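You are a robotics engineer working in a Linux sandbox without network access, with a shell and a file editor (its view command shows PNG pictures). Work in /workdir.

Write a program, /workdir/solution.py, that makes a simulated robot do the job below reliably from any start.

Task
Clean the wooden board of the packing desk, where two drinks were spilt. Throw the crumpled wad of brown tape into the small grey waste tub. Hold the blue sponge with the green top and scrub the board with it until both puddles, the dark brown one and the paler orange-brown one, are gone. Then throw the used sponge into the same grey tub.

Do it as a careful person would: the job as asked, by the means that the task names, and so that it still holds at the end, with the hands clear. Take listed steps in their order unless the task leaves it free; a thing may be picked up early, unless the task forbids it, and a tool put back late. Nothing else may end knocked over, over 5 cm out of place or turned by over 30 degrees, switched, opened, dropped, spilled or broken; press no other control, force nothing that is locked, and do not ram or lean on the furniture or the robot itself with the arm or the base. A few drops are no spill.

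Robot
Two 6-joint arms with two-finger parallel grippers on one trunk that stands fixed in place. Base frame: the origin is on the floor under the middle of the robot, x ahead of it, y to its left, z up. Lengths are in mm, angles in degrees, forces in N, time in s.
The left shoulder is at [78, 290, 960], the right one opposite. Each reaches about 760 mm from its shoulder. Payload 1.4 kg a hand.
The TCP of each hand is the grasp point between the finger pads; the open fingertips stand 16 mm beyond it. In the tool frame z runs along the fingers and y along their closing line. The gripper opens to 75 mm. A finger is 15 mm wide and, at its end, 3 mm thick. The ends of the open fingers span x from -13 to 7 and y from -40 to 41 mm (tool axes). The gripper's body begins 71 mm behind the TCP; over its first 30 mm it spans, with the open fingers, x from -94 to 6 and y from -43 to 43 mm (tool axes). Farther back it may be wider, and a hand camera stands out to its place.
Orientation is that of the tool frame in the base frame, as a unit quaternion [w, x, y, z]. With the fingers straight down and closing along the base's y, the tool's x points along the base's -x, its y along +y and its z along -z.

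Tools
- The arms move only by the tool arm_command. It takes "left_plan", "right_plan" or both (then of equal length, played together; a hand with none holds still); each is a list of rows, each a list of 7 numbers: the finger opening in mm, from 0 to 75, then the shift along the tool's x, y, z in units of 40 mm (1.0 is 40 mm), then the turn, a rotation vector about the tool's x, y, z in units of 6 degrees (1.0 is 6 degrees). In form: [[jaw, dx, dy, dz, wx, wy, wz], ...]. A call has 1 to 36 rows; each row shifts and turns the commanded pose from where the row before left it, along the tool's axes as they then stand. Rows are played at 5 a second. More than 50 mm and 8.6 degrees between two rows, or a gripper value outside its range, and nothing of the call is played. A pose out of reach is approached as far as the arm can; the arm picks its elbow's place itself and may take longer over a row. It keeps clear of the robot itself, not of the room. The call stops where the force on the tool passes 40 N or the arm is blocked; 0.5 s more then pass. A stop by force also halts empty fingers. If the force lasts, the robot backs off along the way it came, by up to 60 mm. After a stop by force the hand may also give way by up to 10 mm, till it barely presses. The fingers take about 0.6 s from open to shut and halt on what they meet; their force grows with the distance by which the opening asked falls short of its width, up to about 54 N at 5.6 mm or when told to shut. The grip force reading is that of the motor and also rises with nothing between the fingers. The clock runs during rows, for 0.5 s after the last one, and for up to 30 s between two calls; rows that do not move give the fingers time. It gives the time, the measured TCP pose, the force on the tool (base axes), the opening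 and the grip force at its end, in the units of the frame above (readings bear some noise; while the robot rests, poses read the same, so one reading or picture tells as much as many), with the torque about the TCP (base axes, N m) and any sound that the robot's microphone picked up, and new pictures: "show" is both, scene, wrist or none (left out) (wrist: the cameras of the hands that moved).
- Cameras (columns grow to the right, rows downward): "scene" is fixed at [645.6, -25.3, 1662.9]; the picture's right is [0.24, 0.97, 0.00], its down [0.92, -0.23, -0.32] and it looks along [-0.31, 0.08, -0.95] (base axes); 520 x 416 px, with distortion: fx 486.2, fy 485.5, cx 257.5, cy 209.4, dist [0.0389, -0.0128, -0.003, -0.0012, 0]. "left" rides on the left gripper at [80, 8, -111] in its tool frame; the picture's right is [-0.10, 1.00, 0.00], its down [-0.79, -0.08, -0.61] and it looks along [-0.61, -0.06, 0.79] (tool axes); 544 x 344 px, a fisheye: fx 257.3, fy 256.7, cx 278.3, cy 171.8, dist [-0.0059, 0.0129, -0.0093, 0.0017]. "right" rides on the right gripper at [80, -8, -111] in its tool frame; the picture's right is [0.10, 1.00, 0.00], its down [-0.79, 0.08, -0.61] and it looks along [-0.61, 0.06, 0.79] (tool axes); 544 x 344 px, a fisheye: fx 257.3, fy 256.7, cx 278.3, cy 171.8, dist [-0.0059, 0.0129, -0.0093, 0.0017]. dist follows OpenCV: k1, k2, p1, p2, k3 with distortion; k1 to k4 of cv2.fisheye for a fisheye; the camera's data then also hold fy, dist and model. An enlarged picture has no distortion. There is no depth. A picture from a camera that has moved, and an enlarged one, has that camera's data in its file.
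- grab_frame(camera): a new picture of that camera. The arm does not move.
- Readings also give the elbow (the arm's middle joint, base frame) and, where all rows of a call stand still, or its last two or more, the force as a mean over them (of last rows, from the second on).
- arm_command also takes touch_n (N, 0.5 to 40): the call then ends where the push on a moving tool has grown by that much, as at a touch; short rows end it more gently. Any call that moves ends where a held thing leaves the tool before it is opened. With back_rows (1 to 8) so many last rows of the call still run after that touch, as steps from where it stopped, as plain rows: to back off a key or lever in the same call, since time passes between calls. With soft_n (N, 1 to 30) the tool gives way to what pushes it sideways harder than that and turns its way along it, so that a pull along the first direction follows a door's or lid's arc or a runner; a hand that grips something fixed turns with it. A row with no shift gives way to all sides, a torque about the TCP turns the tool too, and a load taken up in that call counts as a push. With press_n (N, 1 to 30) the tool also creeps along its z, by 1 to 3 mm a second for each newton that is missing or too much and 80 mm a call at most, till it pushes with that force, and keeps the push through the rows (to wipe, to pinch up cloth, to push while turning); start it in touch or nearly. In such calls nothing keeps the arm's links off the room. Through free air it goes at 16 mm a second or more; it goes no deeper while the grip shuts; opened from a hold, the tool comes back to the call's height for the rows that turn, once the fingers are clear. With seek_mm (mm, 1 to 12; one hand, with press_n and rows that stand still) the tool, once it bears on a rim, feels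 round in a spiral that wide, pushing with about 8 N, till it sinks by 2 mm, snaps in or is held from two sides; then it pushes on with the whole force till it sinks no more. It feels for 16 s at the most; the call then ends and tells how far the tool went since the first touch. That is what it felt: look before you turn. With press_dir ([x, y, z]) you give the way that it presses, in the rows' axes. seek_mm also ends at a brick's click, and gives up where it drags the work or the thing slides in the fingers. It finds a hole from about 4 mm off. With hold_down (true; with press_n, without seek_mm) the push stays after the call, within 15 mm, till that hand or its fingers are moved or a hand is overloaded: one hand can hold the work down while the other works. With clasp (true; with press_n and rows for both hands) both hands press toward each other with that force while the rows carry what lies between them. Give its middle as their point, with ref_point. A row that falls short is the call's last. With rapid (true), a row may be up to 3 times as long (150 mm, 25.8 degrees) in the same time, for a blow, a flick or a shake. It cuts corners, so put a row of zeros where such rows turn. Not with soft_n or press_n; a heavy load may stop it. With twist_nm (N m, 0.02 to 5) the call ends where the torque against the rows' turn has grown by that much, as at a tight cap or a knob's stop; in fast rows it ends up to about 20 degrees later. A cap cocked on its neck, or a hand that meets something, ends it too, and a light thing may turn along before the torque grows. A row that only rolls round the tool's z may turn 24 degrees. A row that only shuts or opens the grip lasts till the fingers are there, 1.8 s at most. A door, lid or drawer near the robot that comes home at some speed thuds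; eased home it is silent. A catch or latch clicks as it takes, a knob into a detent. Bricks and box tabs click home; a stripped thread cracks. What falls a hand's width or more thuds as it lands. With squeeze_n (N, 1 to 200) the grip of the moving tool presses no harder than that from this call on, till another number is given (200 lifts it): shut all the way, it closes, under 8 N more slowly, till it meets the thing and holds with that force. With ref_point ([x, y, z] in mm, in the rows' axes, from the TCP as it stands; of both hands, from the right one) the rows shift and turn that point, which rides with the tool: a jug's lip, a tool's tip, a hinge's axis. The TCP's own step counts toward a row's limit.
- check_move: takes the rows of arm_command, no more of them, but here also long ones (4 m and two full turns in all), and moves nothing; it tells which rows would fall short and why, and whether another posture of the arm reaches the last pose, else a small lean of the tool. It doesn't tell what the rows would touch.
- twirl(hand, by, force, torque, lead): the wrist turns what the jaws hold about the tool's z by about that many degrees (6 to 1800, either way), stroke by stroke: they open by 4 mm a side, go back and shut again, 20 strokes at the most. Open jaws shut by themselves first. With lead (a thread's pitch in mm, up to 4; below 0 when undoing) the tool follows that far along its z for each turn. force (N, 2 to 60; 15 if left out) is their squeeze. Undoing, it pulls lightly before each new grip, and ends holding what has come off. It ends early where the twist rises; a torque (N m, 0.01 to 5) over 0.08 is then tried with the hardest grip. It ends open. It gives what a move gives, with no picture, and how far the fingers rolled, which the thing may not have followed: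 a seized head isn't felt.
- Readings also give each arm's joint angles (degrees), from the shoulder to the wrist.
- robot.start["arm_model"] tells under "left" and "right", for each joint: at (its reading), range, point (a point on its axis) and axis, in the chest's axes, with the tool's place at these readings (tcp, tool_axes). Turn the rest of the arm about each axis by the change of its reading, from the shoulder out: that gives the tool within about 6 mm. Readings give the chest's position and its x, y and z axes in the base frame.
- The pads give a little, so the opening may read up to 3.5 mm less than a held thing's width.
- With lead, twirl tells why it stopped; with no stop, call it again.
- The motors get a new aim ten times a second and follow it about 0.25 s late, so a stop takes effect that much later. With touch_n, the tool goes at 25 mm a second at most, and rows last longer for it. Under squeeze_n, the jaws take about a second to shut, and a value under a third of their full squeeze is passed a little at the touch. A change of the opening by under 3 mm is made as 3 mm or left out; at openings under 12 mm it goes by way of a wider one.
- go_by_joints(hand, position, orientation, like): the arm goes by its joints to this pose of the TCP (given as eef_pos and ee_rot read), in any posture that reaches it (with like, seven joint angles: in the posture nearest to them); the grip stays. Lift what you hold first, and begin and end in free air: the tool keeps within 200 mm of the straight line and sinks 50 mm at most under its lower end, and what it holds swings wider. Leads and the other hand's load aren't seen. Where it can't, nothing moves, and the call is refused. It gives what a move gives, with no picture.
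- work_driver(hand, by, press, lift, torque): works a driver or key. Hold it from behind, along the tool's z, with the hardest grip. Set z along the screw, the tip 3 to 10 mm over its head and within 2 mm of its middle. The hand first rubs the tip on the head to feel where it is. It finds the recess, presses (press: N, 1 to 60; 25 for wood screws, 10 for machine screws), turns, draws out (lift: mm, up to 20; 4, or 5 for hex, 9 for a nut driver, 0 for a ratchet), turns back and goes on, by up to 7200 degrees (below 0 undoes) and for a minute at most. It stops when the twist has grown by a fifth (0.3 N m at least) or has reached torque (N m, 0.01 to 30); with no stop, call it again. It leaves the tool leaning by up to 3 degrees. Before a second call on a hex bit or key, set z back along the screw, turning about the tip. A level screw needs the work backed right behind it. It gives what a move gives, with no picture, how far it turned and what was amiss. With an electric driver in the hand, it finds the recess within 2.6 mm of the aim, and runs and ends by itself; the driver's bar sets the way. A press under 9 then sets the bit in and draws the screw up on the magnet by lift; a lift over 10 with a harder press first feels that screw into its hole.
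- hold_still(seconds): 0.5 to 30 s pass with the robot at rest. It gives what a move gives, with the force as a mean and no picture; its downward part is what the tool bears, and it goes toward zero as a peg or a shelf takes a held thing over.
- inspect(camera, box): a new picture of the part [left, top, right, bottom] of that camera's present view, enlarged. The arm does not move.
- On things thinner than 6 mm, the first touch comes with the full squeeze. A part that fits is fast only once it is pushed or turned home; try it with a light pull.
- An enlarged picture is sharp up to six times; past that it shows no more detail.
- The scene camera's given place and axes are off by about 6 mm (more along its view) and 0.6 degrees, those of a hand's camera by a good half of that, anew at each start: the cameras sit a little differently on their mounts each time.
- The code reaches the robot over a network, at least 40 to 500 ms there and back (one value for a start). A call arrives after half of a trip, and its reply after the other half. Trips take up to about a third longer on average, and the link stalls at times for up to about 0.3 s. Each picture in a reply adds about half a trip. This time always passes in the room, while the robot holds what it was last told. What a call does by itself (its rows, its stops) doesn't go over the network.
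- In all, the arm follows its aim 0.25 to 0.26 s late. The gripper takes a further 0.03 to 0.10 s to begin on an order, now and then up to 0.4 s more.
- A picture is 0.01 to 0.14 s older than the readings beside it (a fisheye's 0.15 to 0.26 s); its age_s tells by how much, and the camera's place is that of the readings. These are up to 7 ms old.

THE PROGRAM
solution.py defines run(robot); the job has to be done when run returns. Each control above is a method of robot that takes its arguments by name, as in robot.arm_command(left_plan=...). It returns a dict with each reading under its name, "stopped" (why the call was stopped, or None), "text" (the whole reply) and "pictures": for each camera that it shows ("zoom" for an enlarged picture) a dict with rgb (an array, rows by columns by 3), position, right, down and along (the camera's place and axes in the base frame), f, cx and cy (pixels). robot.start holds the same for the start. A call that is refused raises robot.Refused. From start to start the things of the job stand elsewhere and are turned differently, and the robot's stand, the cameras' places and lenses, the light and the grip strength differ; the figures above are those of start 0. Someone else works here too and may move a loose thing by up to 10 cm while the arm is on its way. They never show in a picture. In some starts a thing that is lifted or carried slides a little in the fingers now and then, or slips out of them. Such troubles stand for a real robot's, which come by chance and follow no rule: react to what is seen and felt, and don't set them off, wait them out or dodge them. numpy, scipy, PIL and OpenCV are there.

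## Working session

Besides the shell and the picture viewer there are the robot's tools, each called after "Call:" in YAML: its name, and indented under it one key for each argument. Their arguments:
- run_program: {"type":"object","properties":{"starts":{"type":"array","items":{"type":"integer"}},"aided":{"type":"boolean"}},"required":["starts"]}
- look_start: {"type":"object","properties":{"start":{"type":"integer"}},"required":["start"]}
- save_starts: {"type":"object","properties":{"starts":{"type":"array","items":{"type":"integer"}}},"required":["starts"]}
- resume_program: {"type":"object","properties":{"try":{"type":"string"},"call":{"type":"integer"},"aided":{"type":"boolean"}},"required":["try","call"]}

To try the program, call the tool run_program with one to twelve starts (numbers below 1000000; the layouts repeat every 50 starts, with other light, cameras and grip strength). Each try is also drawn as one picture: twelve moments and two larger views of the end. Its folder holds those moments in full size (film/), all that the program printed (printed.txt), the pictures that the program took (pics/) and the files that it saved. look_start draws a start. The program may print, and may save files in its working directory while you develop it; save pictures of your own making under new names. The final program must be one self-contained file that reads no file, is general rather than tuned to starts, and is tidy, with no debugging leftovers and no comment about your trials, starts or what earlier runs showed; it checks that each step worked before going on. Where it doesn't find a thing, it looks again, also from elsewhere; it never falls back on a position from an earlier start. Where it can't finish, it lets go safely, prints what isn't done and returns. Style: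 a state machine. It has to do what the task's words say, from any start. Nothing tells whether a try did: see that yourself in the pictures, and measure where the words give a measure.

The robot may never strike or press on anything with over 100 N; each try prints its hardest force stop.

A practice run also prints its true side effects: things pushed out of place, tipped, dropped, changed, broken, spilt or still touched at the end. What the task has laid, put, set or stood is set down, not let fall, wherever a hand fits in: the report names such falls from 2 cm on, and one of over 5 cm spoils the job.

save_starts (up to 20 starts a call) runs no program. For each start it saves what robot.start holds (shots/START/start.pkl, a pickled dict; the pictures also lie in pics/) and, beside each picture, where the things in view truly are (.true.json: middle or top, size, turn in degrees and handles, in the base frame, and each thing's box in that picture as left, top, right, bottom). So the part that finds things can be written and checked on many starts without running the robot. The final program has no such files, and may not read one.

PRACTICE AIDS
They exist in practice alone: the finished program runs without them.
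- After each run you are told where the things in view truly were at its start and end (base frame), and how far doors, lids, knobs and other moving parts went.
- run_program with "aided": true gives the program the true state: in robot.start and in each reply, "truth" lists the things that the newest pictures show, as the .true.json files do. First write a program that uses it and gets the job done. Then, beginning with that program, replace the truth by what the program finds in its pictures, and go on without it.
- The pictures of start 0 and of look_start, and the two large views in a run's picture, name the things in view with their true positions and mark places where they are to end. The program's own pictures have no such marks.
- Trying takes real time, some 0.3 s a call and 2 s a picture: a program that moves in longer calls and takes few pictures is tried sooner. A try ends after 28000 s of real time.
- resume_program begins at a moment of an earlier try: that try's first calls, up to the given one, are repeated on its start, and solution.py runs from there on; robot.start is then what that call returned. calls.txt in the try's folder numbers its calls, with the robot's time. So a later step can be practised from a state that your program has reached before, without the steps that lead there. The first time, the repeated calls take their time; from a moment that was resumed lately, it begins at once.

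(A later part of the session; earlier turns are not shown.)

```bash
cd /workdir && cat src/3_arm.py src/4_plan.py
```

```text
# -------------------------------------------------------------------------------- arms

OPEN = 75.0
CAMERA_ON_TOOL = np.array([80.0, 0.0, -111.0])
MAX_ROWS = 36
EMPTY_WIDTH = 6.0


def gripper_points(opening):
    """Points on the outside of the tapered fingers, the body and the camera (tool frame)."""
    points = []
    for share in np.linspace(0, 1, 9):
        for x in np.linspace(7, -13 - 60 * share, 4):
            points += [(x, side * (opening / 2 + 3 + 18 * share), 16 - 80 * share) for side in (-1, 1)]
    points += [(x, y, -71) for x in (6, -44, -94) for y in (-58, 0, 58)]
    points += [CAMERA_ON_TOOL + (x, y, z) for x in (-13, 13) for y in (-22, 22) for z in (-13, 13)]
    return np.array(points, float)


def finger_points(opening, side):
    """Corners of one finger (tool frame)."""
    corners = np.array([(7, 0, 16), (7, 3, 16), (-10, 0, 11), (7, 0, -64), (7, 24, -64), (-64, 0, -64)], float)
    return (corners + [0, opening / 2, 0]) * [1, side, 1]


def tip_depth(pose, opening):
    """How far the lowest fingertip is below the grasp point."""
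    tips = np.array([(x, y, 16.0) for x in (-13, 7) for y in (-opening / 2, opening / 2)])
    return -float((tips @ pose.axes.T)[:, 2].min())


class Kinematics:
    """Tells which poses an arm reaches with its elbow bent and its joints off their ends."""
    JOINTS = [0, 1, 3, 4, 5, 6]

    def __init__(self, start, side):
        model = start["arm_model"][side]
        chest_axes, chest = np.array(start["chest axes"]).T, np.array(start["chest position"])
        self.rest = np.radians(model["at"])[self.JOINTS]
        self.limits = np.radians(np.array(model["range"])[self.JOINTS] + [4, -4])
        self.limits[2, 0] = np.radians(30)
        self.pivots = np.array(model["point"])[self.JOINTS] @ chest_axes.T + chest
        self.spins = np.array(model["axis"])[self.JOINTS] @ chest_axes.T
        self.spins /= np.linalg.norm(self.spins, axis=1)[:, None]
        self.tcp = chest_axes @ np.array(model["tcp"]) + chest
        self.tool = chest_axes @ np.array(model["tool_axes"]).T
        self.base = self.pivots[0, :2]

    def forward(self, joints):
        """TCP, tool axes, joint axes and joint places for rows of joint angles (radians)."""
        turn, shift = np.tile(np.eye(3), (len(joints), 1, 1)), np.zeros((len(joints), 3))
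        spins, pivots = [], []
        for spin, pivot, change in zip(self.spins, self.pivots, (joints - self.rest).T):
            spins.append(turn @ spin)
            pivots.append(turn @ pivot + shift)
            turn = turn @ Rotation.from_rotvec(np.outer(change, spin)).as_matrix()
            shift = pivots[-1] - turn @ pivot
        return turn @ self.tcp + shift, turn @ self.tool, np.stack(spins, 1), np.stack(pivots, 1)

    def solve(self, poses):
        """Joint angles for each pose, and whether they reach it."""
        positions = np.array([pose.position for pose in poses])
        angles = np.array([(-pose.tilt, pose.roll, pose.heading) for pose in poses])
        axes = Rotation.from_euler("yxz", angles, degrees=True).as_matrix() @ FINGERS_DOWN
        radial = np.arctan2(*(positions[:, :2] - self.base).T[::-1])
        joints = np.tile(np.radians([0.0, 55, 60, 55, 90, 0]), (len(poses), 1))
        joints[:, 0] = radial * np.sign(self.spins[0, 2])
        joints[:, 5] = (np.radians(angles[:, 2]) - radial) * np.sign(self.spins[5, 2])
        for _ in range(25):
            joints = np.clip(joints, *self.limits.T)
            tcp, tool, spins, pivots = self.forward(joints)
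            twist = Rotation.from_matrix(axes @ tool.transpose(0, 2, 1)).as_rotvec()
            error = np.hstack([positions - tcp, 200 * twist])
            slopes = np.concatenate([np.cross(spins, tcp[:, None] - pivots), 200 * spins], axis=2)
            step = np.linalg.solve(slopes @ slopes.transpose(0, 2, 1) + 200 * np.eye(6),
                                   slopes @ error[..., None])[..., 0]
            joints = joints + step / np.maximum(1, np.abs(step).max(axis=1, keepdims=True) / 0.4)
        return joints, np.linalg.norm(error, axis=1) < 1.0

    def reaches(self, poses):
        return self.solve(poses)[1]

    def cheapest(self, options):
        """Of (cost, poses, plan) options, the cheapest plan whose poses are all in reach."""
        options = sorted(options, key=lambda option: option[0])
        for first in range(0, len(options), 150):
            batch = options[first:first + 150]
            reached = iter(self.reaches([pose for _, poses, _ in batch for pose in poses]))
            for _, poses, plan in batch:
                if all([next(reached) for _ in poses]):
                    return plan
        return None


class CameraMount:
    """Learns how far a hand camera sits off its given place, from the open fingers' edges."""
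    FINGER_EDGE = np.array([(-35, 0, -25), (-10, 0, 9), (6.5, 0, 14.5), (7, 2, 14.5),
                            (7, 6.5, -10), (7, 18, -40)])

    def __init__(self):
        steps = np.meshgrid(np.arange(-8, 8.1, 0.5), np.arange(-8, 8.1, 1), np.arange(-6, 6.1, 2))
        self.shifts = np.column_stack([step.ravel() for step in steps])    # right, down, along
        self.votes = -0.001 * (self.shifts ** 2).sum(axis=1)

    @staticmethod
    def _axes(picture):
        return np.array([picture["right"], picture["down"], picture["along"]])

    def learn(self, picture, pose, opening):
        light = cv2.GaussianBlur(np.log(picture["rgb"].sum(axis=2).astype("f4") + 30), (0, 0), 0.8)
        edge = np.vstack([np.linspace(a, b, 8, endpoint=False)
                          for a, b in zip(self.FINGER_EDGE, self.FINGER_EDGE[1:])])
        for side in (-1, 1):
            points = pose.carry((edge + [0, opening / 2, 0]) * [1, side, 1])
            cells = np.dstack(project(picture, points - (self.shifts @ self._axes(picture))[:, None]))
            outward = side * np.gradient(cells, axis=1)[..., ::-1] * [1, -1]
            outward *= 1.5 / np.linalg.norm(outward, axis=2, keepdims=True)
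            outside, inside = (cv2.remap(light, (cells + way * outward).astype("f4"), None, cv2.INTER_LINEAR)
                               for way in (1, -1))
            self.votes += np.clip(outside - inside, -0.1, 0.5).mean(axis=1)

    def corrected(self, picture):
        shift = self.shifts[np.argmax(self.votes)] @ self._axes(picture)
        return dict(picture, position=np.asarray(picture["position"]) + shift)


class Setback(Exception):
    """A step did not work out; the job goes back to looking at the desk."""


class Arm:
    """One arm, moved to poses in the base frame.

    Rows of arm_command are steps from the commanded pose, which the soft arm trails and
    which cannot be read; `aim` keeps track of it.
    """

    def __init__(self, robot, side):
        self.robot, self.side = robot, side
        self.model = Kinematics(robot.start, side)
        self._read(robot.start)
        self.aim = self.pose
        self.opening = OPEN
        self.load = None              # points round what the hand holds, in the tool frame
        self.offset = np.zeros(3)     # from the scene camera's places to this arm's readings
        self.mount = CameraMount()
        self.mount.learn(robot.start["pictures"][side], self.pose, self.width)

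    def _read(self, reply):
        w, x, y, z = reply[f"{self.side}_ee_rot"]
        self.pose = Pose.of(reply[f"{self.side}_eef_pos"], Rotation.from_quat([x, y, z, w]).as_matrix())
        self.width = reply[f"{self.side}_grip_width"]
        self.force = np.array(reply[f"{self.side}_force"])  # dbg
        self.reply = reply

    def radial(self, xy):
        return bearing(xy - self.model.base)

    def distance(self, xy):
        return float(np.linalg.norm(xy - self.model.base))

    def _play(self, path, **options):
        """Play one row for each pose of the path."""
        for first in range(0, len(path), MAX_ROWS):
            rows = []
            for pose in path[first:first + MAX_ROWS]:
                axes = self.aim.axes
                turn = Rotation.from_matrix(axes.T @ pose.axes).as_rotvec(degrees=True)
                shift = axes.T @ (pose.position - self.aim.position)
                rows.append([float(value) for value in (self.opening, *shift / 40, *turn / 6)])
                self.aim = pose
            self._read(self.robot.arm_command(**{f"{self.side}_plan": rows}, **options))
            if self.reply["stopped"]:
                self.aim = self.pose
                raise Setback(f"the {self.side} arm stopped: {self.reply['stopped']}")
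            if self.load is not None and self.width < EMPTY_WIDTH:
                raise Setback(f"the {self.side} hand is empty")

    def _path(self, poses, step):
        path, last = [], self.aim
        for pose in poses:
            rows = max(np.linalg.norm(pose.position - last.position) / step,
                       np.abs(pose.angles - last.angles).sum() / 6, 1)
            rows = int(np.ceil(rows))
            path += [last.toward(pose, (row + 1) / rows) for row in range(rows)]
            last = pose
        return path

    def slide(self, *poses, step=20):
        self._play(self._path(poses, step))

    def move(self, *poses, step=30):
        """A move that ends in free air, where the arm rests near its aim even if rows fell short."""
        self.slide(*poses, step=step)
        lag = np.array([9, 9, 16])
        self.aim = Pose(self.pose.position + np.clip(self.aim.position - self.pose.position, -lag, lag),
                        *(self.pose.angles + np.clip(self.aim.angles - self.pose.angles, -2.5, 2.5)))

    def approach(self, pose, step=12):
        """Go to a pose nearby, making up for the lag that the last reading showed."""
        lag = self.pose.position - self.aim.position
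        self.move(pose.shifted(-lag * [0.6, 0.6, 1]), step=step)

    def centre_on(self, xy, tolerance=1.5):
        """Nudge the hand along its closing line until it is over this place."""
        across = at(unit(self.aim.heading + 90), 0)
        for _ in range(4):
            miss = (xy - self.pose.xy) @ across[:2]
            if abs(miss) < tolerance:
                return
            self.move(self.aim.shifted(0.8 * miss * across))

    def sink_to(self, z, step=8):
        for _ in range(3):
            if self.pose.z - z < 1.5:
                return
            self.move(self.aim.shifted((z - self.pose.z) * UP), step=step)

    def rise_to(self, z, step=15):
        if self.pose.z < z - 3:
            self.move(self.aim.at_height(z + 7), step=step)

    def touch_down(self, expected_z, give):
        """Sink until the hand or its load bears on the board and the arm has given way this much."""
        self.slide(self.aim.shifted(-max(12.0, self.pose.z - expected_z - 12) * UP), step=8)
        free_lag = min(self.pose.z - self.aim.z, 14.0)
        while (missing := give + free_lag - (self.pose.z - self.aim.z)) > 1:
            if self.pose.z < expected_z - 30:
                raise Setback(f"the {self.side} hand does not feel the board")
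            self.slide(self.aim.shifted(-(missing + 2) * UP), step=8)
            self.robot.say("   td", self.pose.position, self.pose.z - self.aim.z, free_lag, self.force)  # dbg

    def ease_off(self):
        """Stop bearing down, without lifting."""
        self.slide(self.aim.at_height(self.pose.z + 2), step=6)

    def holds(self):
        """Whether the load is still there once the fingers have had time to shut."""
        if self.load is not None:
            self._read(self.robot.hold_still(seconds=1.5))
            if self.width < EMPTY_WIDTH:
                self.load = None
        return self.load is not None

    def set_jaws(self, opening, squeeze=200):
        self.opening, self.load = opening, None
        self._play([self.aim] * 2, squeeze_n=squeeze)

    def picture(self):
        self._play([self.aim], show="wrist")
        picture = self.reply["pictures"][self.side]
        if self.opening > 40 and self.width > 40:
            self.mount.learn(picture, self.pose, self.width)
        return self.mount.corrected(picture)

    def look(self):
        picture = self.picture()
        parts = [finger_points(self.width, side) for side in (-1, 1)]
        parts += [] if self.load is None else [self.load]
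        return CloseUp(picture, [self.pose.carry(part) for part in parts])


# ---------------------------------------------------------------------------- planning

TRAVEL_Z = 865.0            # at this height the hand and its load pass over the tub
TUB_WALL = 4.0
SPONGE_GRIP_HEIGHT = 10.0   # of the fingertips above the sponge's underside
SPONGE_GRIP_BACK = 6.0      # leaning fingers bear on the sponge ahead of the grasp point
SCRUB_TILT = 45.0           # the lean that lets the right arm reach the far side of the board
SCRUB_GIVE = 15.0           # the arm bears down with about 5 N when it has given way this much
SCRUB_LAG = 12.0            # by which the sponge trails its aim as it slides


def shortfall(value, wanted):
    return max(0.0, wanted - value)


def with_tips_at(pose, opening, z):
    return pose.at_height(z + tip_depth(pose, opening))


def crowding(points, obstacles, wanted=12.0):
    """By how much these points come nearer to the obstacles than is wanted."""
    return sum(shortfall(box.distance(points).min(), wanted) for box in obstacles)


def with_reserve(arm, pose, spare=10.0):
    """The pose, the one above it, and both a little farther out, to leave room to correct."""
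    poses = [pose, pose.at_height(TRAVEL_Z)]
    return poses + [p.over(p.xy + spare * unit(arm.radial(p.xy))) for p in poses]


def plan_wad_grip(arm, wad, obstacles):
    """The best (cost, pose, opening) in which this arm takes the wad, or None."""
    options = []
    for turn in range(-105, 106, 7):
        heading = arm.radial(wad.xy) + turn
        skew = abs(wrap(heading - wad.yaw, 180))
        across = np.hypot(wad.length * unit(skew)[1], wad.width * unit(skew)[0])
        for tilt, roll, room in product((15, 25, 35, 45), (0, -10, 10), (30, 18)):
            opening = min(OPEN, across + room)
            pose = with_tips_at(Pose(wad.middle, heading, tilt, roll), opening, wad.foot)
            cost = (min(skew ** 2 / 30, 45 + (90 - skew) ** 2 / 10) + abs(tilt - 25) / 3
                    + abs(roll) + abs(turn) / 12 + (30 - room)
                    + 5 * crowding(pose.carry(gripper_points(opening)), obstacles))
            options.append((cost, with_reserve(arm, pose), (cost, pose, opening)))
    return arm.model.cheapest(options)


def sponge_grip(sponge, heading, tilt, roll=0.0, back=SPONGE_GRIP_BACK):
    pose = Pose(at(sponge.xy - back * unit(heading), 0), heading, tilt, roll)
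    return with_tips_at(pose, OPEN, sponge.foot + SPONGE_GRIP_HEIGHT)


def sponge_grips(arm, sponge, obstacles, tilts, rolls=(0,)):
    """(cost, pose) for ways to take the sponge across its width."""
    for half_turn, tilt, roll, back in product((0, 180), tilts, rolls, (0, 10, -10)):
        turn = wrap(sponge.yaw + half_turn - arm.radial(sponge.xy))
        pose = sponge_grip(sponge, arm.radial(sponge.xy) + turn, tilt, roll, SPONGE_GRIP_BACK + back)
        yield (abs(tilt - 25) / 3 + 2 * abs(roll) + abs(back) + abs(turn) / 12
               + 3 * crowding(pose.carry(gripper_points(OPEN)), obstacles)), pose


def plan_handover(giver, taker, view, sponge, tub):
    """Poses in which the giver takes the sponge and sets it down to suit the taker, or None."""
    free = view.wood & (np.abs(view.brown) < 0.1) | view.grown(view.silhouette(sponge.surface()), 12)
    room = view.depth_in(view.closed(free, 4))
    options = []
    for xy in view.xy[::8, ::8][room[::8, ::8] > 45]:
        if taker.distance(xy) < 620 and giver.distance(xy) < 520:
            for turn in (0, -15, -30):
                spot = replace(sponge, xy=xy, yaw=taker.radial(xy) + turn)
                grip = sponge_grip(spot, spot.yaw, SCRUB_TILT)
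                cost = (3 * shortfall(view.sample(room, spot.surface()).min(), 35) + abs(turn) / 5
                        + np.linalg.norm(xy - sponge.xy) / 20
                        + 3 * crowding(grip.carry(gripper_points(OPEN)), [tub], 20))
                options.append((cost, with_reserve(taker, grip, 30), spot))
    spot = taker.model.cheapest(options)
    if not spot:
        return None
    options = []
    for cost, grip in sponge_grips(giver, sponge, [tub], (12, 18, 25, 32, 40), (0, -6, 6, -12, 12)):
        back = (sponge.xy - grip.xy) @ unit(grip.heading)
        for heading in (spot.yaw, spot.yaw - 180):
            put = sponge_grip(spot, heading, grip.tilt, grip.roll, back)
            extra = (abs(heading - grip.heading) / 20 + abs(heading - giver.radial(spot.xy)) / 8
                     + 3 * crowding(put.carry(gripper_points(OPEN)), [tub]))
            options.append((cost + extra, with_reserve(giver, grip) + [put, put.shifted(40 * UP)], (grip, put)))
    return giver.model.cheapest(options)


def plan_drop(arm, tub, tilt):
    """The pose from which the arm's load falls most freely into the tub, or None."""
    mouth = replace(tub, length=tub.length - 2 * TUB_WALL, width=tub.width - 2 * TUB_WALL)
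    hand = np.vstack([arm.load, gripper_points(OPEN)[:16]])
    radial = arm.radial(tub.xy)
    options = []
    for turn, more_tilt, roll in product(range(-100, 101, 5), range(0, 41, 8), range(0, 49, 12)):
        if tilt + more_tilt > 62:
            continue
        pose = Pose(np.zeros(3), radial + turn, tilt + more_tilt, -np.sign(turn) * roll)
        height = tub.top + 12 - pose.carry(hand)[:, 2].min()
        points = pose.carry(arm.load)[:, :2]
        for short in (0, 7, 14):
            xy = tub.xy - short * unit(radial) - points.mean(axis=0)
            margin = -mouth.outline_distance(points + xy).max()
            cost = -min(margin, 20) + roll / 8 + more_tilt / 8 + short / 4 + abs(turn) / 40
            drop = replace(pose, position=at(xy, height))
            options.append((cost, [drop], drop))
    return arm.model.cheapest(options)


def scrubbing_aim(pose):
    """The aim that holds the hand in this pose once its wrist has given way against the board."""
    return replace(pose, tilt=pose.tilt - 5).shifted(-at(17 * unit(pose.heading), SCRUB_GIVE + 11))


def scrub_loop(stain, heading):
    """Places for the sponge's middle on a loop that takes it over all of a stain and a margin."""
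    axes = np.array([unit(heading), unit(heading + 90)])
    local = stain @ axes.T
    low, high = local.min(axis=0), local.max(axis=0)
    half = np.maximum((high - low - [SPONGE.length, SPONGE.width]) / 2 + [30, 24], 18) + SCRUB_LAG
    circle = np.array([unit(angle) for angle in range(0, 360, 30)])
    return ((low + high) / 2 + half * np.sign(circle) * np.abs(circle) ** 0.7) @ axes


def plan_scrub(arm, stain, grip, tub):
    """A loop of poses that scrubs the stain with the sponge as taken by this grip, or None.

    Each pose is drawn toward the stain's middle as far as reach and the tub demand.
    """
    hand = np.vstack([arm.load, gripper_points(arm.width)])
    shares = np.linspace(1, -0.5, 10)
    options = []
    for turn in (0, -15, 15, -30, 30, -50, 50):
        pose = replace(grip.over((0, 0)), heading=arm.radial(stain.mean(axis=0)) + turn)
        lead = pose.carry(arm.load)[:, :2].mean(axis=0)
        places = scrub_loop(stain, pose.heading) - lead
        middle = places.mean(axis=0)
        poses = [pose.over(middle + share * (xy - middle)) for xy in places for share in shares]
        fine = arm.model.reaches([scrubbing_aim(p) for p in poses])
        fine = (fine & [not crowding(p.carry(hand), [tub], 2) for p in poses]).reshape(len(places), -1)
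        loop = [poses[k * len(shares) + row.argmax()] for k, row in enumerate(fine) if row.any()]
        if len(loop) > 3:
            covers = [replace(SPONGE, xy=p.xy + lead, yaw=p.heading).outline_distance(stain) < -14 for p in loop]
            dwell = np.mean(covers, axis=0)
            options.append((5 * np.mean(dwell < 0.1) - np.percentile(dwell, 2) + abs(turn) / 200, loop))
    return min(options, key=lambda option: option[0])[1] if options else None
```

```bash
cd /workdir && cat src/5_job.py src/9_debug.py; cat dev/build.sh
```

```text
# ----------------------------------------------------------------------------- the job

PARKED = {"left": Pose(np.array([300.0, 390.0, 1030.0]), 20, 18),
          "right": Pose(np.array([270.0, -440.0, 1000.0]), -30, 12)}
# The left hand passes here so that it stays high until it is clear of the cartons.
LEFT_GATE = Pose(np.array([300.0, 160.0, 1020.0]), -25, 18)
LOOKOUTS = [("right", (380, 20)), ("right", (470, -130)), ("left", (340, 130)), ("left", (470, 90))]
SQUEEZE = 15
CARRY_HEIGHT = 30.0
WAD_DROP_TILT = 55.0        # at this lean the scene camera sees the wad beyond the hand
SCRUB_ROUNDS = 4            # of three loops each
ATTEMPTS = {"survey": 25, "search": 3, "take_wad": 7, "bin_wad": 8, "take_sponge": 10, "pass_sponge": 6,
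            "scrub": 14, "check_board": 6, "bin_sponge": 8, "recover": 16}


class Job:
    """The states are the methods named in ATTEMPTS; each returns the next, or None at the end."""

    def __init__(self, robot):
        self.robot = robot
        self.left, self.right = Arm(robot, "left"), Arm(robot, "right")
        self.arm = self.right           # the arm at work
        self.state = self.last_state = "survey"
        self.attempts = dict.fromkeys(ATTEMPTS, 0)
        self.view = self.tub = self.sponge = self.wad = None
        self.puddles = []               # each as the points that it covered at first
        self.stains = None              # what is still to be scrubbed, once scrubbing has begun
        self.grip = self.green_top = None
        self.wad_binned = self.board_clean = self.sponge_binned = False

    def run(self):
        while self.state and self.attempts[self.state] < ATTEMPTS[self.state]:
            self.note("STATE", self.state)
            self.attempts[self.state] += 1
            try:
                self.state = getattr(self, self.state)()
            except (Setback, self.robot.Refused) as setback:
                print(f"{self.state}: {setback}")
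                self.note("SETBACK", setback)
                if self.state != "recover":
                    self.state, self.last_state = "recover", self.state
        self.finish()

    # ---- looking

    def scene(self):
        return Map(self.robot.grab_frame(camera="scene")["pictures"]["scene"])

    def scene_close(self, xy, reach):
        area = around(xy, reach)
        picture = self.robot.start["pictures"]["scene"]
        u, v = project(picture, [(x, y, BOARD_Z) for x in area[:2] for y in area[2:]])
        rows, columns = picture["rgb"].shape[:2]
        box = [int(np.clip(u.min(), 0, columns - 40)), int(np.clip(v.min(), 0, rows - 40)),
               int(np.clip(u.max() + 1, 40, columns)), int(np.clip(v.max() + 1, 40, rows))]
        return Map(self.robot.inspect(camera="scene", box=box)["pictures"]["zoom"], area, 1.0)

    def take_in(self, view):
        """Add what a view shows to what is known."""
        self.tub = self.tub or view.find_tub()
        self.sponge = self.sponge or view.find_sponge()
        if not self.tub:
            return
        tub = view.silhouette(self.tub.surface())
        patches = [patch for patch in view.brown_patches()
                   if self.right.distance(patch.xy) < 730 and not view.sample(tub, patch.xy)]
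        self.wad = self.wad or view.wad_among(patches)
        for patch in patches:
            known = any(np.linalg.norm(patch.xy - puddle.mean(axis=0)) < 60 for puddle in self.puddles)
            if patch.area > 1700 and not known and self.stains is None:
                self.puddles.append(patch.points)

    def missing(self):
        found = {"the tub": self.tub, "the wad": self.wad or self.wad_binned,
                 "the sponge": self.sponge or self.sponge_binned, "a puddle": len(self.puddles) >= 2}
        return [name for name, thing in found.items() if not thing]

    def stand_aside(self, xy):
        """Hold the load over other parts of the board in turn, to give a view of this place."""
        arm = self.arm
        places = [puddle.mean(axis=0) for puddle in self.puddles] + [self.grip.xy, self.tub.xy]
        for place in sorted(places, key=lambda place: -np.linalg.norm(place - xy)):
            pose = Pose(at(place, TRAVEL_Z), arm.radial(place), self.grip.tilt)
            if arm.model.reaches([pose])[0]:
                self.travel(arm, pose, step=20)
                yield

    def tub_stayed(self):
        """Check that the tub is where it was; if it is not, find it anew."""
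        if not self.scene().tub_has_moved(self.tub, self.view, self.arm.pose):
            return True
        self.note("TUB MOVED")
        for _ in self.stand_aside(self.tub.xy):
            view = self.scene()
            tub = view.find_tub()
            if tub:
                self.view, self.tub = view, tub
                return False
        raise Setback("the tub is out of sight")

    def locate_load(self):
        """Renew the arm's offset from where the scene camera sees its load; gives the change."""
        arm = self.arm
        view = self.scene_close(arm.pose.xy - arm.offset[:2], 110)
        if self.green_top is None:
            colour, part = view.tape & view.grown(view.silhouette(self.tub.surface()), 15), arm.load
        else:
            colour, part = view.green, self.green_top
        change = view.load_offset(colour, arm.pose.carry(part) - arm.offset, arm.pose.heading)
        self.note("load located", change, arm.offset)
        change = np.zeros(3) if change is None else at(change, 0)
        arm.offset = arm.offset + change
        return change

    # ---- moving

    def park(self, arm):
        home = PARKED[arm.side]
        if np.linalg.norm(arm.pose.position - home.position) > 25:
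            arm.rise_to(TRAVEL_Z)
            arm.move(*([LEFT_GATE, home] if arm is self.left else [home]), step=45)

    def travel(self, arm, pose, step=35):
        arm.rise_to(TRAVEL_Z + arm.offset[2])
        gate = [LEFT_GATE] if arm is self.left and arm.pose.z > 1000 else []
        arm.move(*gate, pose.at_height(TRAVEL_Z + arm.offset[2]), step=step)

    def carry(self, pose):
        """Take the load to above this pose, low over the board unless the tub is in the way."""
        arm = self.arm
        above = pose.shifted(CARRY_HEIGHT * UP)
        hand = np.vstack([arm.load, gripper_points(arm.width)])
        start = arm.aim.at_height(above.z)
        swept = np.vstack([start.toward(above, share).carry(hand) for share in np.linspace(0, 1, 30)])
        if crowding(swept, [self.tub.shifted(arm.offset)], 15):
            self.travel(arm, pose, step=20)
        else:
            arm.rise_to(above.z)
        arm.move(above, step=18)

    def go_to_view(self, grip):
        """Go to where the hand camera sees the place of this grip."""
        back = 0.6 * (TRAVEL_Z - grip.z) * np.tan(np.radians(grip.tilt))
        self.travel(self.arm, grip.over(grip.xy - back * unit(grip.heading)))

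    def shut_on(self, name):
        arm = self.arm
        arm.set_jaws(0, SQUEEZE)
        self.note("gripped")
        if arm.width < EMPTY_WIDTH:
            raise Setback(f"the fingers missed {name}")
        self.grip = arm.pose

    def let_go(self):
        """Open the hand where it is and lift it slowly clear."""
        arm = self.arm
        arm.ease_off()
        arm.set_jaws(OPEN)
        arm.rise_to(min(arm.pose.z + 35, TRAVEL_Z), step=5)

    def set_down(self):
        self.arm.touch_down(self.grip.z, 7)
        self.note("put")
        self.let_go()

    def throw(self, tilt):
        """Let the load fall into the tub; False if the tub has moved meanwhile."""
        arm = self.arm
        drop = plan_drop(arm, self.tub.shifted(arm.offset), tilt)
        if not drop:
            raise Setback("the tub is out of reach")
        self.note("drop", drop)
        self.travel(arm, drop, step=20)
        for _ in range(3):
            arm.approach(drop)
            if not self.tub_stayed():
                return False
            drop = drop.shifted(self.locate_load())
            if np.linalg.norm(drop.xy - arm.pose.xy) < 5:
                break
        self.note("release", drop)
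        arm.set_jaws(OPEN)
        return True

    # ---- states

    def survey(self):
        """With the hands out of the way, see where everything is and what is done."""
        self.park(self.left)
        self.park(self.right)
        view = self.scene()
        stayed = self.tub and not view.tub_has_moved(self.tub, self.view)
        self.tub = view.find_tub() or (self.tub if stayed else None)
        self.view, self.sponge, self.wad = view, None, None
        self.take_in(view)
        self.note("survey", self.tub, self.sponge, self.wad, [p.mean(axis=0) for p in self.puddles])
        return self.next_step("search")

    def search(self):
        """Look again for what is missing: in enlarged pictures, then with the hand cameras."""
        for xy in product((370, 530, 690), (-200, 20, 240)):
            if self.missing():
                self.take_in(self.scene_close(np.array(xy), 170))
        for side, xy in LOOKOUTS:
            if self.missing():
                arm = self.arm = getattr(self, side)
                arm.move(Pose(at(xy, 1000), arm.radial(np.array(xy)), 10))
                self.take_in(Map(arm.picture()))
                self.park(arm)
        self.note("search", self.tub, self.sponge, self.wad, [p.mean(axis=0) for p in self.puddles])
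        return self.next_step("survey")

    def next_step(self, if_missing):
        if self.tub and (self.attempts["bin_wad"] or self.attempts["bin_sponge"]):
            view = self.scene_close(self.tub.xy, 120)
            self.wad_binned |= not self.wad and view.shows_in_tub(self.tub, view.tape, 150)
            self.sponge_binned = view.shows_in_tub(self.tub, view.green | view.blue, 1800)
            self.note("in tub", self.wad_binned, self.sponge_binned)
        if self.missing():
            print("not in sight:", ", ".join(self.missing()))
            return if_missing
        if not self.wad_binned:
            return "take_wad"
        return None if self.sponge_binned else "take_sponge"

    def take_wad(self):
        plans = [(plan_wad_grip(arm, self.wad, [self.tub, self.sponge]), arm) for arm in (self.right, self.left)]
        plans = [(plan[0] + 8 * (arm is self.left), arm, *plan[1:]) for plan, arm in plans if plan]
        if not plans:
            raise Setback("the wad is out of reach")
        _, arm, grip, opening = min(plans, key=lambda plan: plan[0])
        self.arm, arm.opening = arm, opening
        height = grip.z - self.wad.foot
        self.go_to_view(grip.shifted(arm.offset))
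        wad = arm.look().find_wad(self.wad.shifted(arm.offset), 45)
        self.note("wad seen", wad, grip, opening)
        if not wad or abs(wrap(wad.yaw - self.wad.yaw, 180)) > 25:
            raise Setback("the wad is not where it was")
        grip = grip.over(wad.xy).at_height(wad.foot + height)
        arm.move(grip.at_height(arm.aim.z), grip.shifted(40 * UP), step=15)
        for _ in range(3):
            wad = arm.look().find_wad(wad, 25)
            self.note("wad seen", wad)
            if not wad:
                raise Setback("the wad is not where it was")
            grip = grip.over(wad.xy).at_height(wad.foot + height)
            arm.approach(grip.shifted(32 * UP))
            arm.centre_on(wad.xy)
            arm.touch_down(grip.z, 6)
            wad = arm.look().find_wad(replace(wad, foot=arm.pose.z - height), 25)
            self.note("wad at touch", wad)
            if not wad:
                raise Setback("the wad is not between the fingers")
            ahead, aside = np.abs([unit(grip.heading), unit(grip.heading + 90)] @ (wad.xy - arm.pose.xy))
            if ahead < 11 and aside < 9:
                break
            arm.rise_to(arm.pose.z + 32)
        else:
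            raise Setback("the fingers do not get round the wad")
        arm.offset = wad.middle - self.wad.middle
        arm.ease_off()
        self.shut_on("the wad")
        crosswise = arm.width > (WAD.length + WAD.width) / 2
        arm.load = arm.pose.in_tool(replace(wad, xy=arm.pose.xy, yaw=grip.heading + 90 * crosswise).surface())
        self.green_top = None
        return "bin_wad"

    def bin_wad(self):
        return "survey" if self.throw(WAD_DROP_TILT) else "bin_wad"

    def sight_sponge(self, expected, grip, back, reach):
        """Look at the sponge; gives it and the grip on it, as they will read once the hand is down.

        The hand leans some degrees from its reading, so the sponge is seen to lean and seems
        to drift as the hand comes down.
        """
        view = self.arm.look()
        fit = view.find_sponge(expected, reach)
        self.note("sponge seen", view.fits)
        if not fit:
            raise Setback("the sponge is not where it was")
        drift = (self.arm.pose.z - fit.box.top) * fit.upright[:2]
        sponge = replace(fit.box, xy=fit.box.xy + drift)
        heading = grip.heading + wrap(sponge.yaw - grip.heading, 180)
        roll = -np.degrees(fit.upright[:2] @ unit(heading + 90))
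        return sponge, sponge_grip(sponge, heading, grip.tilt, grip.roll + roll, back)

    def grip_sponge(self, arm, planned):
        self.arm, arm.opening = arm, OPEN
        back = (self.sponge.xy - planned.xy) @ unit(planned.heading)
        self.go_to_view(planned.shifted(arm.offset))
        sponge, grip = self.sight_sponge(self.sponge.shifted(arm.offset), planned, back, 45)
        arm.move(grip.at_height(arm.aim.z), grip.shifted(32 * UP), step=15)
        sponge, grip = self.sight_sponge(sponge, planned, back, 20)
        arm.approach(grip.shifted(29 * UP))
        arm.centre_on(grip.xy)
        arm.sink_to(grip.z)
        self.note("down", grip)
        arm.look()  # dbg
        arm.offset = sponge.middle - self.sponge.middle
        self.shut_on("the sponge")
        arm.load = arm.pose.in_tool(sponge.surface())
        self.green_top = arm.pose.in_tool(green_layer_of(sponge).surface())

    def take_sponge(self):
        arm = self.right
        options = sponge_grips(arm, self.sponge, [self.tub], [SCRUB_TILT])
        grip = arm.model.cheapest([(cost, with_reserve(arm, pose), pose) for cost, pose in options if cost < 40])
        if not grip:
            return "pass_sponge"
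        self.grip_sponge(arm, grip)
        if self.stains is None:
            self.stains = sorted(self.puddles, key=lambda puddle: arm.distance(puddle.mean(axis=0)))
        return "scrub" if self.stains else "check_board"

    def pass_sponge(self):
        """Lay the sponge where, and turn it so that, the right hand can take it for scrubbing."""
        for arm in (self.left, self.right):
            plan = plan_handover(arm, self.right, self.view, self.sponge, self.tub)
            if plan:
                grip, put = plan
                self.note("stage", grip, put)
                self.grip_sponge(arm, grip)
                self.carry(replace(put.shifted(arm.offset), roll=self.grip.roll))
                self.set_down()
                return "survey"
        raise Setback("the sponge is out of reach")

    def scrub(self):
        arm, stain = self.right, self.stains[0]
        for _ in range(4):
            loop = plan_scrub(arm, stain + arm.offset[:2], self.grip, self.tub.shifted(arm.offset))
            if not loop:
                raise Setback("a stain is out of reach")
            middle = loop[0].over(np.mean([pose.xy for pose in loop], axis=0))
            self.carry(scrubbing_aim(middle).at_height(middle.z))
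            if self.tub_stayed() and np.linalg.norm(self.locate_load()) < 5:
                break
        arm.touch_down(middle.z, SCRUB_GIVE)
        self.note("down", stain.mean(axis=0), middle, len(loop), np.ptp([p.xy for p in loop], axis=0))
        arm.look()  # dbg
        depth = arm.aim.z
        for count in range(SCRUB_ROUNDS):
            poses = [middle.toward(pose, size) for size in (1, 0.6, 1) for pose in loop[::(-1) ** count]]
            arm.slide(*(scrubbing_aim(pose).at_height(depth) for pose in poses + [middle]), step=22)
            self.note("rubbed", arm.pose.z - depth)
        arm.rise_to(arm.pose.z + CARRY_HEIGHT)
        self.stains.pop(0)
        return "scrub" if self.stains else "check_board"

    def check_board(self):
        """Look closely at where the puddles were; whatever is left is scrubbed again."""
        stains = []
        for puddle in self.puddles:
            xy = puddle.mean(axis=0)
            residue = self.scene_close(xy, 110).residue(puddle) if np.linalg.norm(xy - self.arm.pose.xy) > 150 else None
            aside = self.stand_aside(xy)
            while residue is None and next(aside, False) is None:
                residue = self.scene_close(xy, 110).residue(puddle)
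            if residue is None:
                raise Setback("a puddle's place is out of sight")
            self.note("residue", xy, len(residue), residue.mean(axis=0) if len(residue) else "")
            if len(residue):
                stains.append(residue)
        self.board_clean = not stains
        self.stains = stains if self.attempts["check_board"] < 4 else []
        return "scrub" if self.stains else "bin_sponge"

    def bin_sponge(self):
        return "survey" if self.throw(self.grip.tilt) else "bin_sponge"

    def recover(self):
        """After a setback: go on with the load if it is still held, or else start from a fresh look."""
        arm = self.arm
        if not arm.holds():
            self.let_go()
            return "survey"
        if self.last_state == "pass_sponge":
            self.set_down()
            return "survey"
        arm.rise_to(TRAVEL_Z + arm.offset[2])
        return self.last_state

    def finish(self):
        """Leave the hands empty and clear, and tell what is not done."""
        try:
            if self.arm.holds():
                self.carry(self.grip)
                self.set_down()
            self.park(self.left)
            self.park(self.right)
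        except (Setback, self.robot.Refused) as setback:
            print(f"finish: {setback}")
        for puddle in self.puddles: self.note("end", len(self.scene_close(puddle.mean(axis=0), 110).residue(puddle)))  # dbg
        steps = {"the wad is not in the tub": self.wad_binned, "the board is not clean": self.board_clean,
                 "the sponge is not in the tub": self.sponge_binned}
        undone = [text for text, done in steps.items() if not done]
        print("Not done: " + "; ".join(undone) if undone else "Done.")


def run(robot):
    Job(robot).run()


# ---- development wrapper
np.set_printoptions(precision=1, suppress=True, linewidth=250)
class Spy:
    def __init__(s, r):
        s.r = r; s.start = r.start; s.Refused = r.Refused; s.truth = {}; s.t = 0; s.p = 0; s.n = 0; s.side = 'right'; s.see(r.start); s.out = open('log.txt', 'w')
    def say(s, *a): print(*map(_fmt, a), file=s.out, flush=True)
    def see(s, rep):
        for t in rep.get('truth') or []: s.truth[t['name']] = t
        s.t = rep.get('time_s', s.t)
    def __getattr__(s, name):
        f = getattr(s.r, name)
        def g(**kw):
            rep = f(**kw); s.see(rep); s.n += 1; s.p += len(rep.get('pictures') or {})
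            if name == 'arm_command':
                s.side = 'left' if 'left_plan' in kw else 'right'
                if rep['stopped']: print('  !!', s.n, rep['stopped'][:200], file=s.out)
                for l in rep['text'].split('\n'):
                    if 'reach' in l or 'sound' in l or 'heard' in l or 'thud' in l or 'microphone' in l: print('  !!', s.n, l[:200], file=s.out)
            return rep
        return g
def _fmt(a):
    if isinstance(a, Box): return f'Box({a.xy} yaw {wrap(a.yaw,180):.0f} foot {a.foot:.1f})'
    if isinstance(a, Pose): return f'Pose({a.position} {a.angles})'
    if isinstance(a, list): return '<'+' '.join(map(_fmt,a))+'>'
    if isinstance(a, Fit): return f'{_fmt(a.box)} m{a.misfit:.2f} l{a.lean:.1f}'
    if isinstance(a, (float, np.floating)): return f'{a:.2f}'
    return str(a)
def _note(self, *args):
    s = self.robot; arm = getattr(self, s.side); o = ''
    if s.truth and args[0] != 'STATE':
        for n in ('tape wad', 'sponge', 'desk waste tub'):
            t = s.truth.get(n)
            if t and (np.linalg.norm(np.array(t['centre'][:2]) - arm.pose.xy) < 60 or args[0] == 'end'): o += f" T:{n.split()[-1]}{np.array(t['centre'])}"
    print(f'#{s.n} t{s.t:.0f} p{s.p}', *map(_fmt, args), '' if args[0] == 'STATE' else f'|{s.side[0]} {arm.pose.position} {arm.pose.angles} w{arm.width} F{arm.force}' + o, file=s.out, flush=True)
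Job.note = _note
def run(robot):
    Job(Spy(robot)).run()
cd /workdir/src
if [ "$1" = final ]; then
  cat 1_head.py 2_vision.py 3_arm.py 4_plan.py 5_job.py | grep -v -e '# dbg$' -e '^ *self\.note(' > ../solution.py
else
  cat 1_head.py 2_vision.py 3_arm.py 4_plan.py 5_job.py 9_debug.py > ../solution.py
fi
python3 -m py_compile ../solution.py
```

```bash
cd /workdir && ls runs | tail -20; cat dev/u.py; cat dev/m.py; cat dev/s.py; cat dev/exp_base.py | head -80
```

```text
006_start4
007_start4
008_start4
009_start4
010_start4
011_start4
012_start4
013_start4
014_start4
015_start4
016_start4
017_start4
018_start0
018_start1
018_start2
018_start21
018_start24
018_start3
018_start5
018_start6
import sys,time,json,glob,os
from PIL import Image
exec(''.join(open('/workdir/src/'+f).read() for f in ['1_head.py','2_vision.py','3_arm.py','4_plan.py','5_job.py']))
np.set_printoptions(precision=2,suppress=True,linewidth=200)
def pic(f):
    f=f[:-4] if f.endswith('.png') else f
    p=json.load(open(f+'.json'));p={k:(np.array(v) if isinstance(v,list) else v) for k,v in p.items()}
    p['rgb']=np.array(Image.open(f+'.png').convert('RGB'));return p
def tcp_of(p,side):
    s=1 if side=='left' else -1
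    C=np.array([[-0.1*s,1,0],[-0.79,-0.08*s,-0.61],[-0.61,-0.06*s,0.79]]).T
    R=np.array([p['right'],p['down'],p['along']]).T@np.linalg.inv(C)
    return p['position']-R@[80,8*s,-111]
def show(ims,n,out='/workdir/view/a.png'):
    H=max(i.shape[0] for i in ims);W=max(i.shape[1] for i in ims);o=[]
    for i in ims:
        if i.ndim==2: i=np.dstack([i]*3)
        c=np.zeros((H+2,W+2,3),'u1');c[:i.shape[0],:i.shape[1]]=i.clip(0,255);o.append(c)
    while len(o)%n:o.append(o[0]*0)
    Image.fromarray(np.vstack([np.hstack(o[k:k+n]) for k in range(0,len(o),n)])).save(out)
def outline(im,m,c):
    cv2.drawContours(im,cv2.findContours(m.astype('u1'),cv2.RETR_LIST,cv2.CHAIN_APPROX_NONE)[0],-1,c,1)
def u8(v): return v.rgb.clip(0,255).astype('u1').copy()
def pose_of(p,side):
    s=1 if side=='left' else -1
    C=np.array([[-0.1*s,1,0],[-0.79,-0.08*s,-0.61],[-0.61,-0.06*s,0.79]]).T
    R=np.array([p['right'],p['down'],p['along']]).T@np.linalg.inv(C)
    U,_,V=np.linalg.svd(R);R=U@V
    return Pose.of(p['position']-R@[80.3,8.3*s,-110.4],R)
def closeup(f,width):
    p=pic(f);ps=pose_of(p,'left' if 'left' in f else 'right')
    v=CloseUp(p,[ps.carry(finger_points(width,s)) for s in(-1,1)]);v.pose=ps;return v
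def draw(v,*boxes):
    im=(255*(v.rgb.clip(0,255)/255)**.7).astype('u1').copy()
    if hasattr(v,'hidden'): outline(im,v.hidden,(0,255,255))
    for box in boxes:
      if box:
        for r in v.cells_of(box.surface()): cv2.circle(im,(int(round(r[1])),int(round(r[0]))),1,(255,0,0),-1)
    return im
def fs(fits): return ' '.join(f'[{x.box.xy} y{wrap(x.box.yaw,180):.1f} f{x.box.foot:.1f} m{x.misfit:.2f} l{x.lean:.1f}]' for x in fits if x)
import sys,numpy as np,cv2,os
from PIL import Image
out=sys.argv[1]; n=int(sys.argv[2]); fs=sys.argv[3:]
ims=[np.array(Image.open(f).convert('RGB')) for f in fs]
H=max(i.shape[0] for i in ims);W=max(i.shape[1] for i in ims)
o=[]
for f,i in zip(fs,ims):
    c=np.zeros((H,W,3),'u1');c[:i.shape[0],:i.shape[1]]=i
    cv2.putText(c,os.path.basename(f)[:-4],(5,18),0,0.55,(255,255,0),1,cv2.LINE_AA);o.append(c)
while len(o)%n:o.append(o[0]*0)
Image.fromarray(np.vstack([np.hstack(o[k:k+n]) for k in range(0,len(o),n)])).save(out)
import sys,glob,re,os
ds=sorted(glob.glob('/workdir/runs/*'))
ds=ds[-int(sys.argv[1]):] if len(sys.argv)==2 else [d for d in ds if int(sys.argv[1])<=int(os.path.basename(d)[:3])<=int(sys.argv[2])]
short={'survey':'S','search':'SEARCH','take_wad':'tw','bin_wad':'bw','take_sponge':'ts','pass_sponge':'ps','scrub':'sc','check_board':'ck','bin_sponge':'bs','recover':'REC'}
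for d in ds:
    if not os.path.exists(d+'/log.txt'): print(d,'no log'); continue
    L=open(d+'/log.txt').read().split('\n'); o=[];x=[]
    for l in L:
        m=re.search(r'STATE (\w+)',l)
        if m: o.append(short.get(m[1],m[1]))
        if 'SETBACK' in l or 'MOVED' in l or ('!!' in l and 'thud' not in l): x.append(l.split('|')[0][:170])
        m=re.search(r'gripped.* w([\d.]+)',l)
        if m: o.append(f'w{float(m[1]):.0f}')
        m=re.search(r'residue \[.*?\] (\d+)',l)
        if m: o.append(f'r{m[1]}')
        if 'load located None' in l: o.append('?')
        m=re.search(r'p\d+ end (\d+)',l)
        if m: o.append(f'e{m[1]}')
    print(os.path.basename(d),' '.join(o))
    for l in x[:8]: print('      ',l)
    if len(x)>8: print('       ...',len(x))

np.set_printoptions(precision=1,suppress=True,linewidth=200)
class Raw:
    def __init__(s, robot, side='right'):
        s.robot=robot; s.side=side; s.rep=robot.start; s.pose=s.P(robot.start); s.aim=s.pose; s.jaw=0
    def P(s,r):
        w,x,y,z=r[s.side+'_ee_rot'];return Pose.of(r[s.side+'_eef_pos'],Rotation.from_quat([x,y,z,w]).as_matrix())
    def play(s,tag,path,**k):
        for f in range(0,len(path),36):
            rows=[]
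            for pose in path[f:f+36]:
                axes=s.aim.axes
                turn=Rotation.from_matrix(axes.T@pose.axes).as_rotvec(degrees=True)
                rows.append([float(v) for v in (s.jaw,*(axes.T@(pose.position-s.aim.position))/40,*turn/6)]); s.aim=pose
            r=s.robot.arm_command(**{s.side+'_plan':rows},**k); s.pose=s.P(r); s.rep=r
        if tag: print(tag,'aim',s.aim.position,'d',s.pose.position-s.aim.position,'da',s.pose.angles-s.aim.angles,'z',round(s.pose.z,1),'F',r[s.side+'_force'],r[s.side+'_moment'],'w',r[s.side+'_grip_width'],r['stopped'] or '')
        return r
    def move(s,tag,*poses,step=20,**k):
        path,last=[],s.aim
        for pose in poses:
            n=int(np.ceil(max(np.linalg.norm(pose.position-last.position)/step,np.abs(pose.angles-last.angles).sum()/6,1)))
            path+=[last.toward(pose,(i+1)/n) for i in range(n)]; last=pose
        return s.play(tag,path,**k)
```

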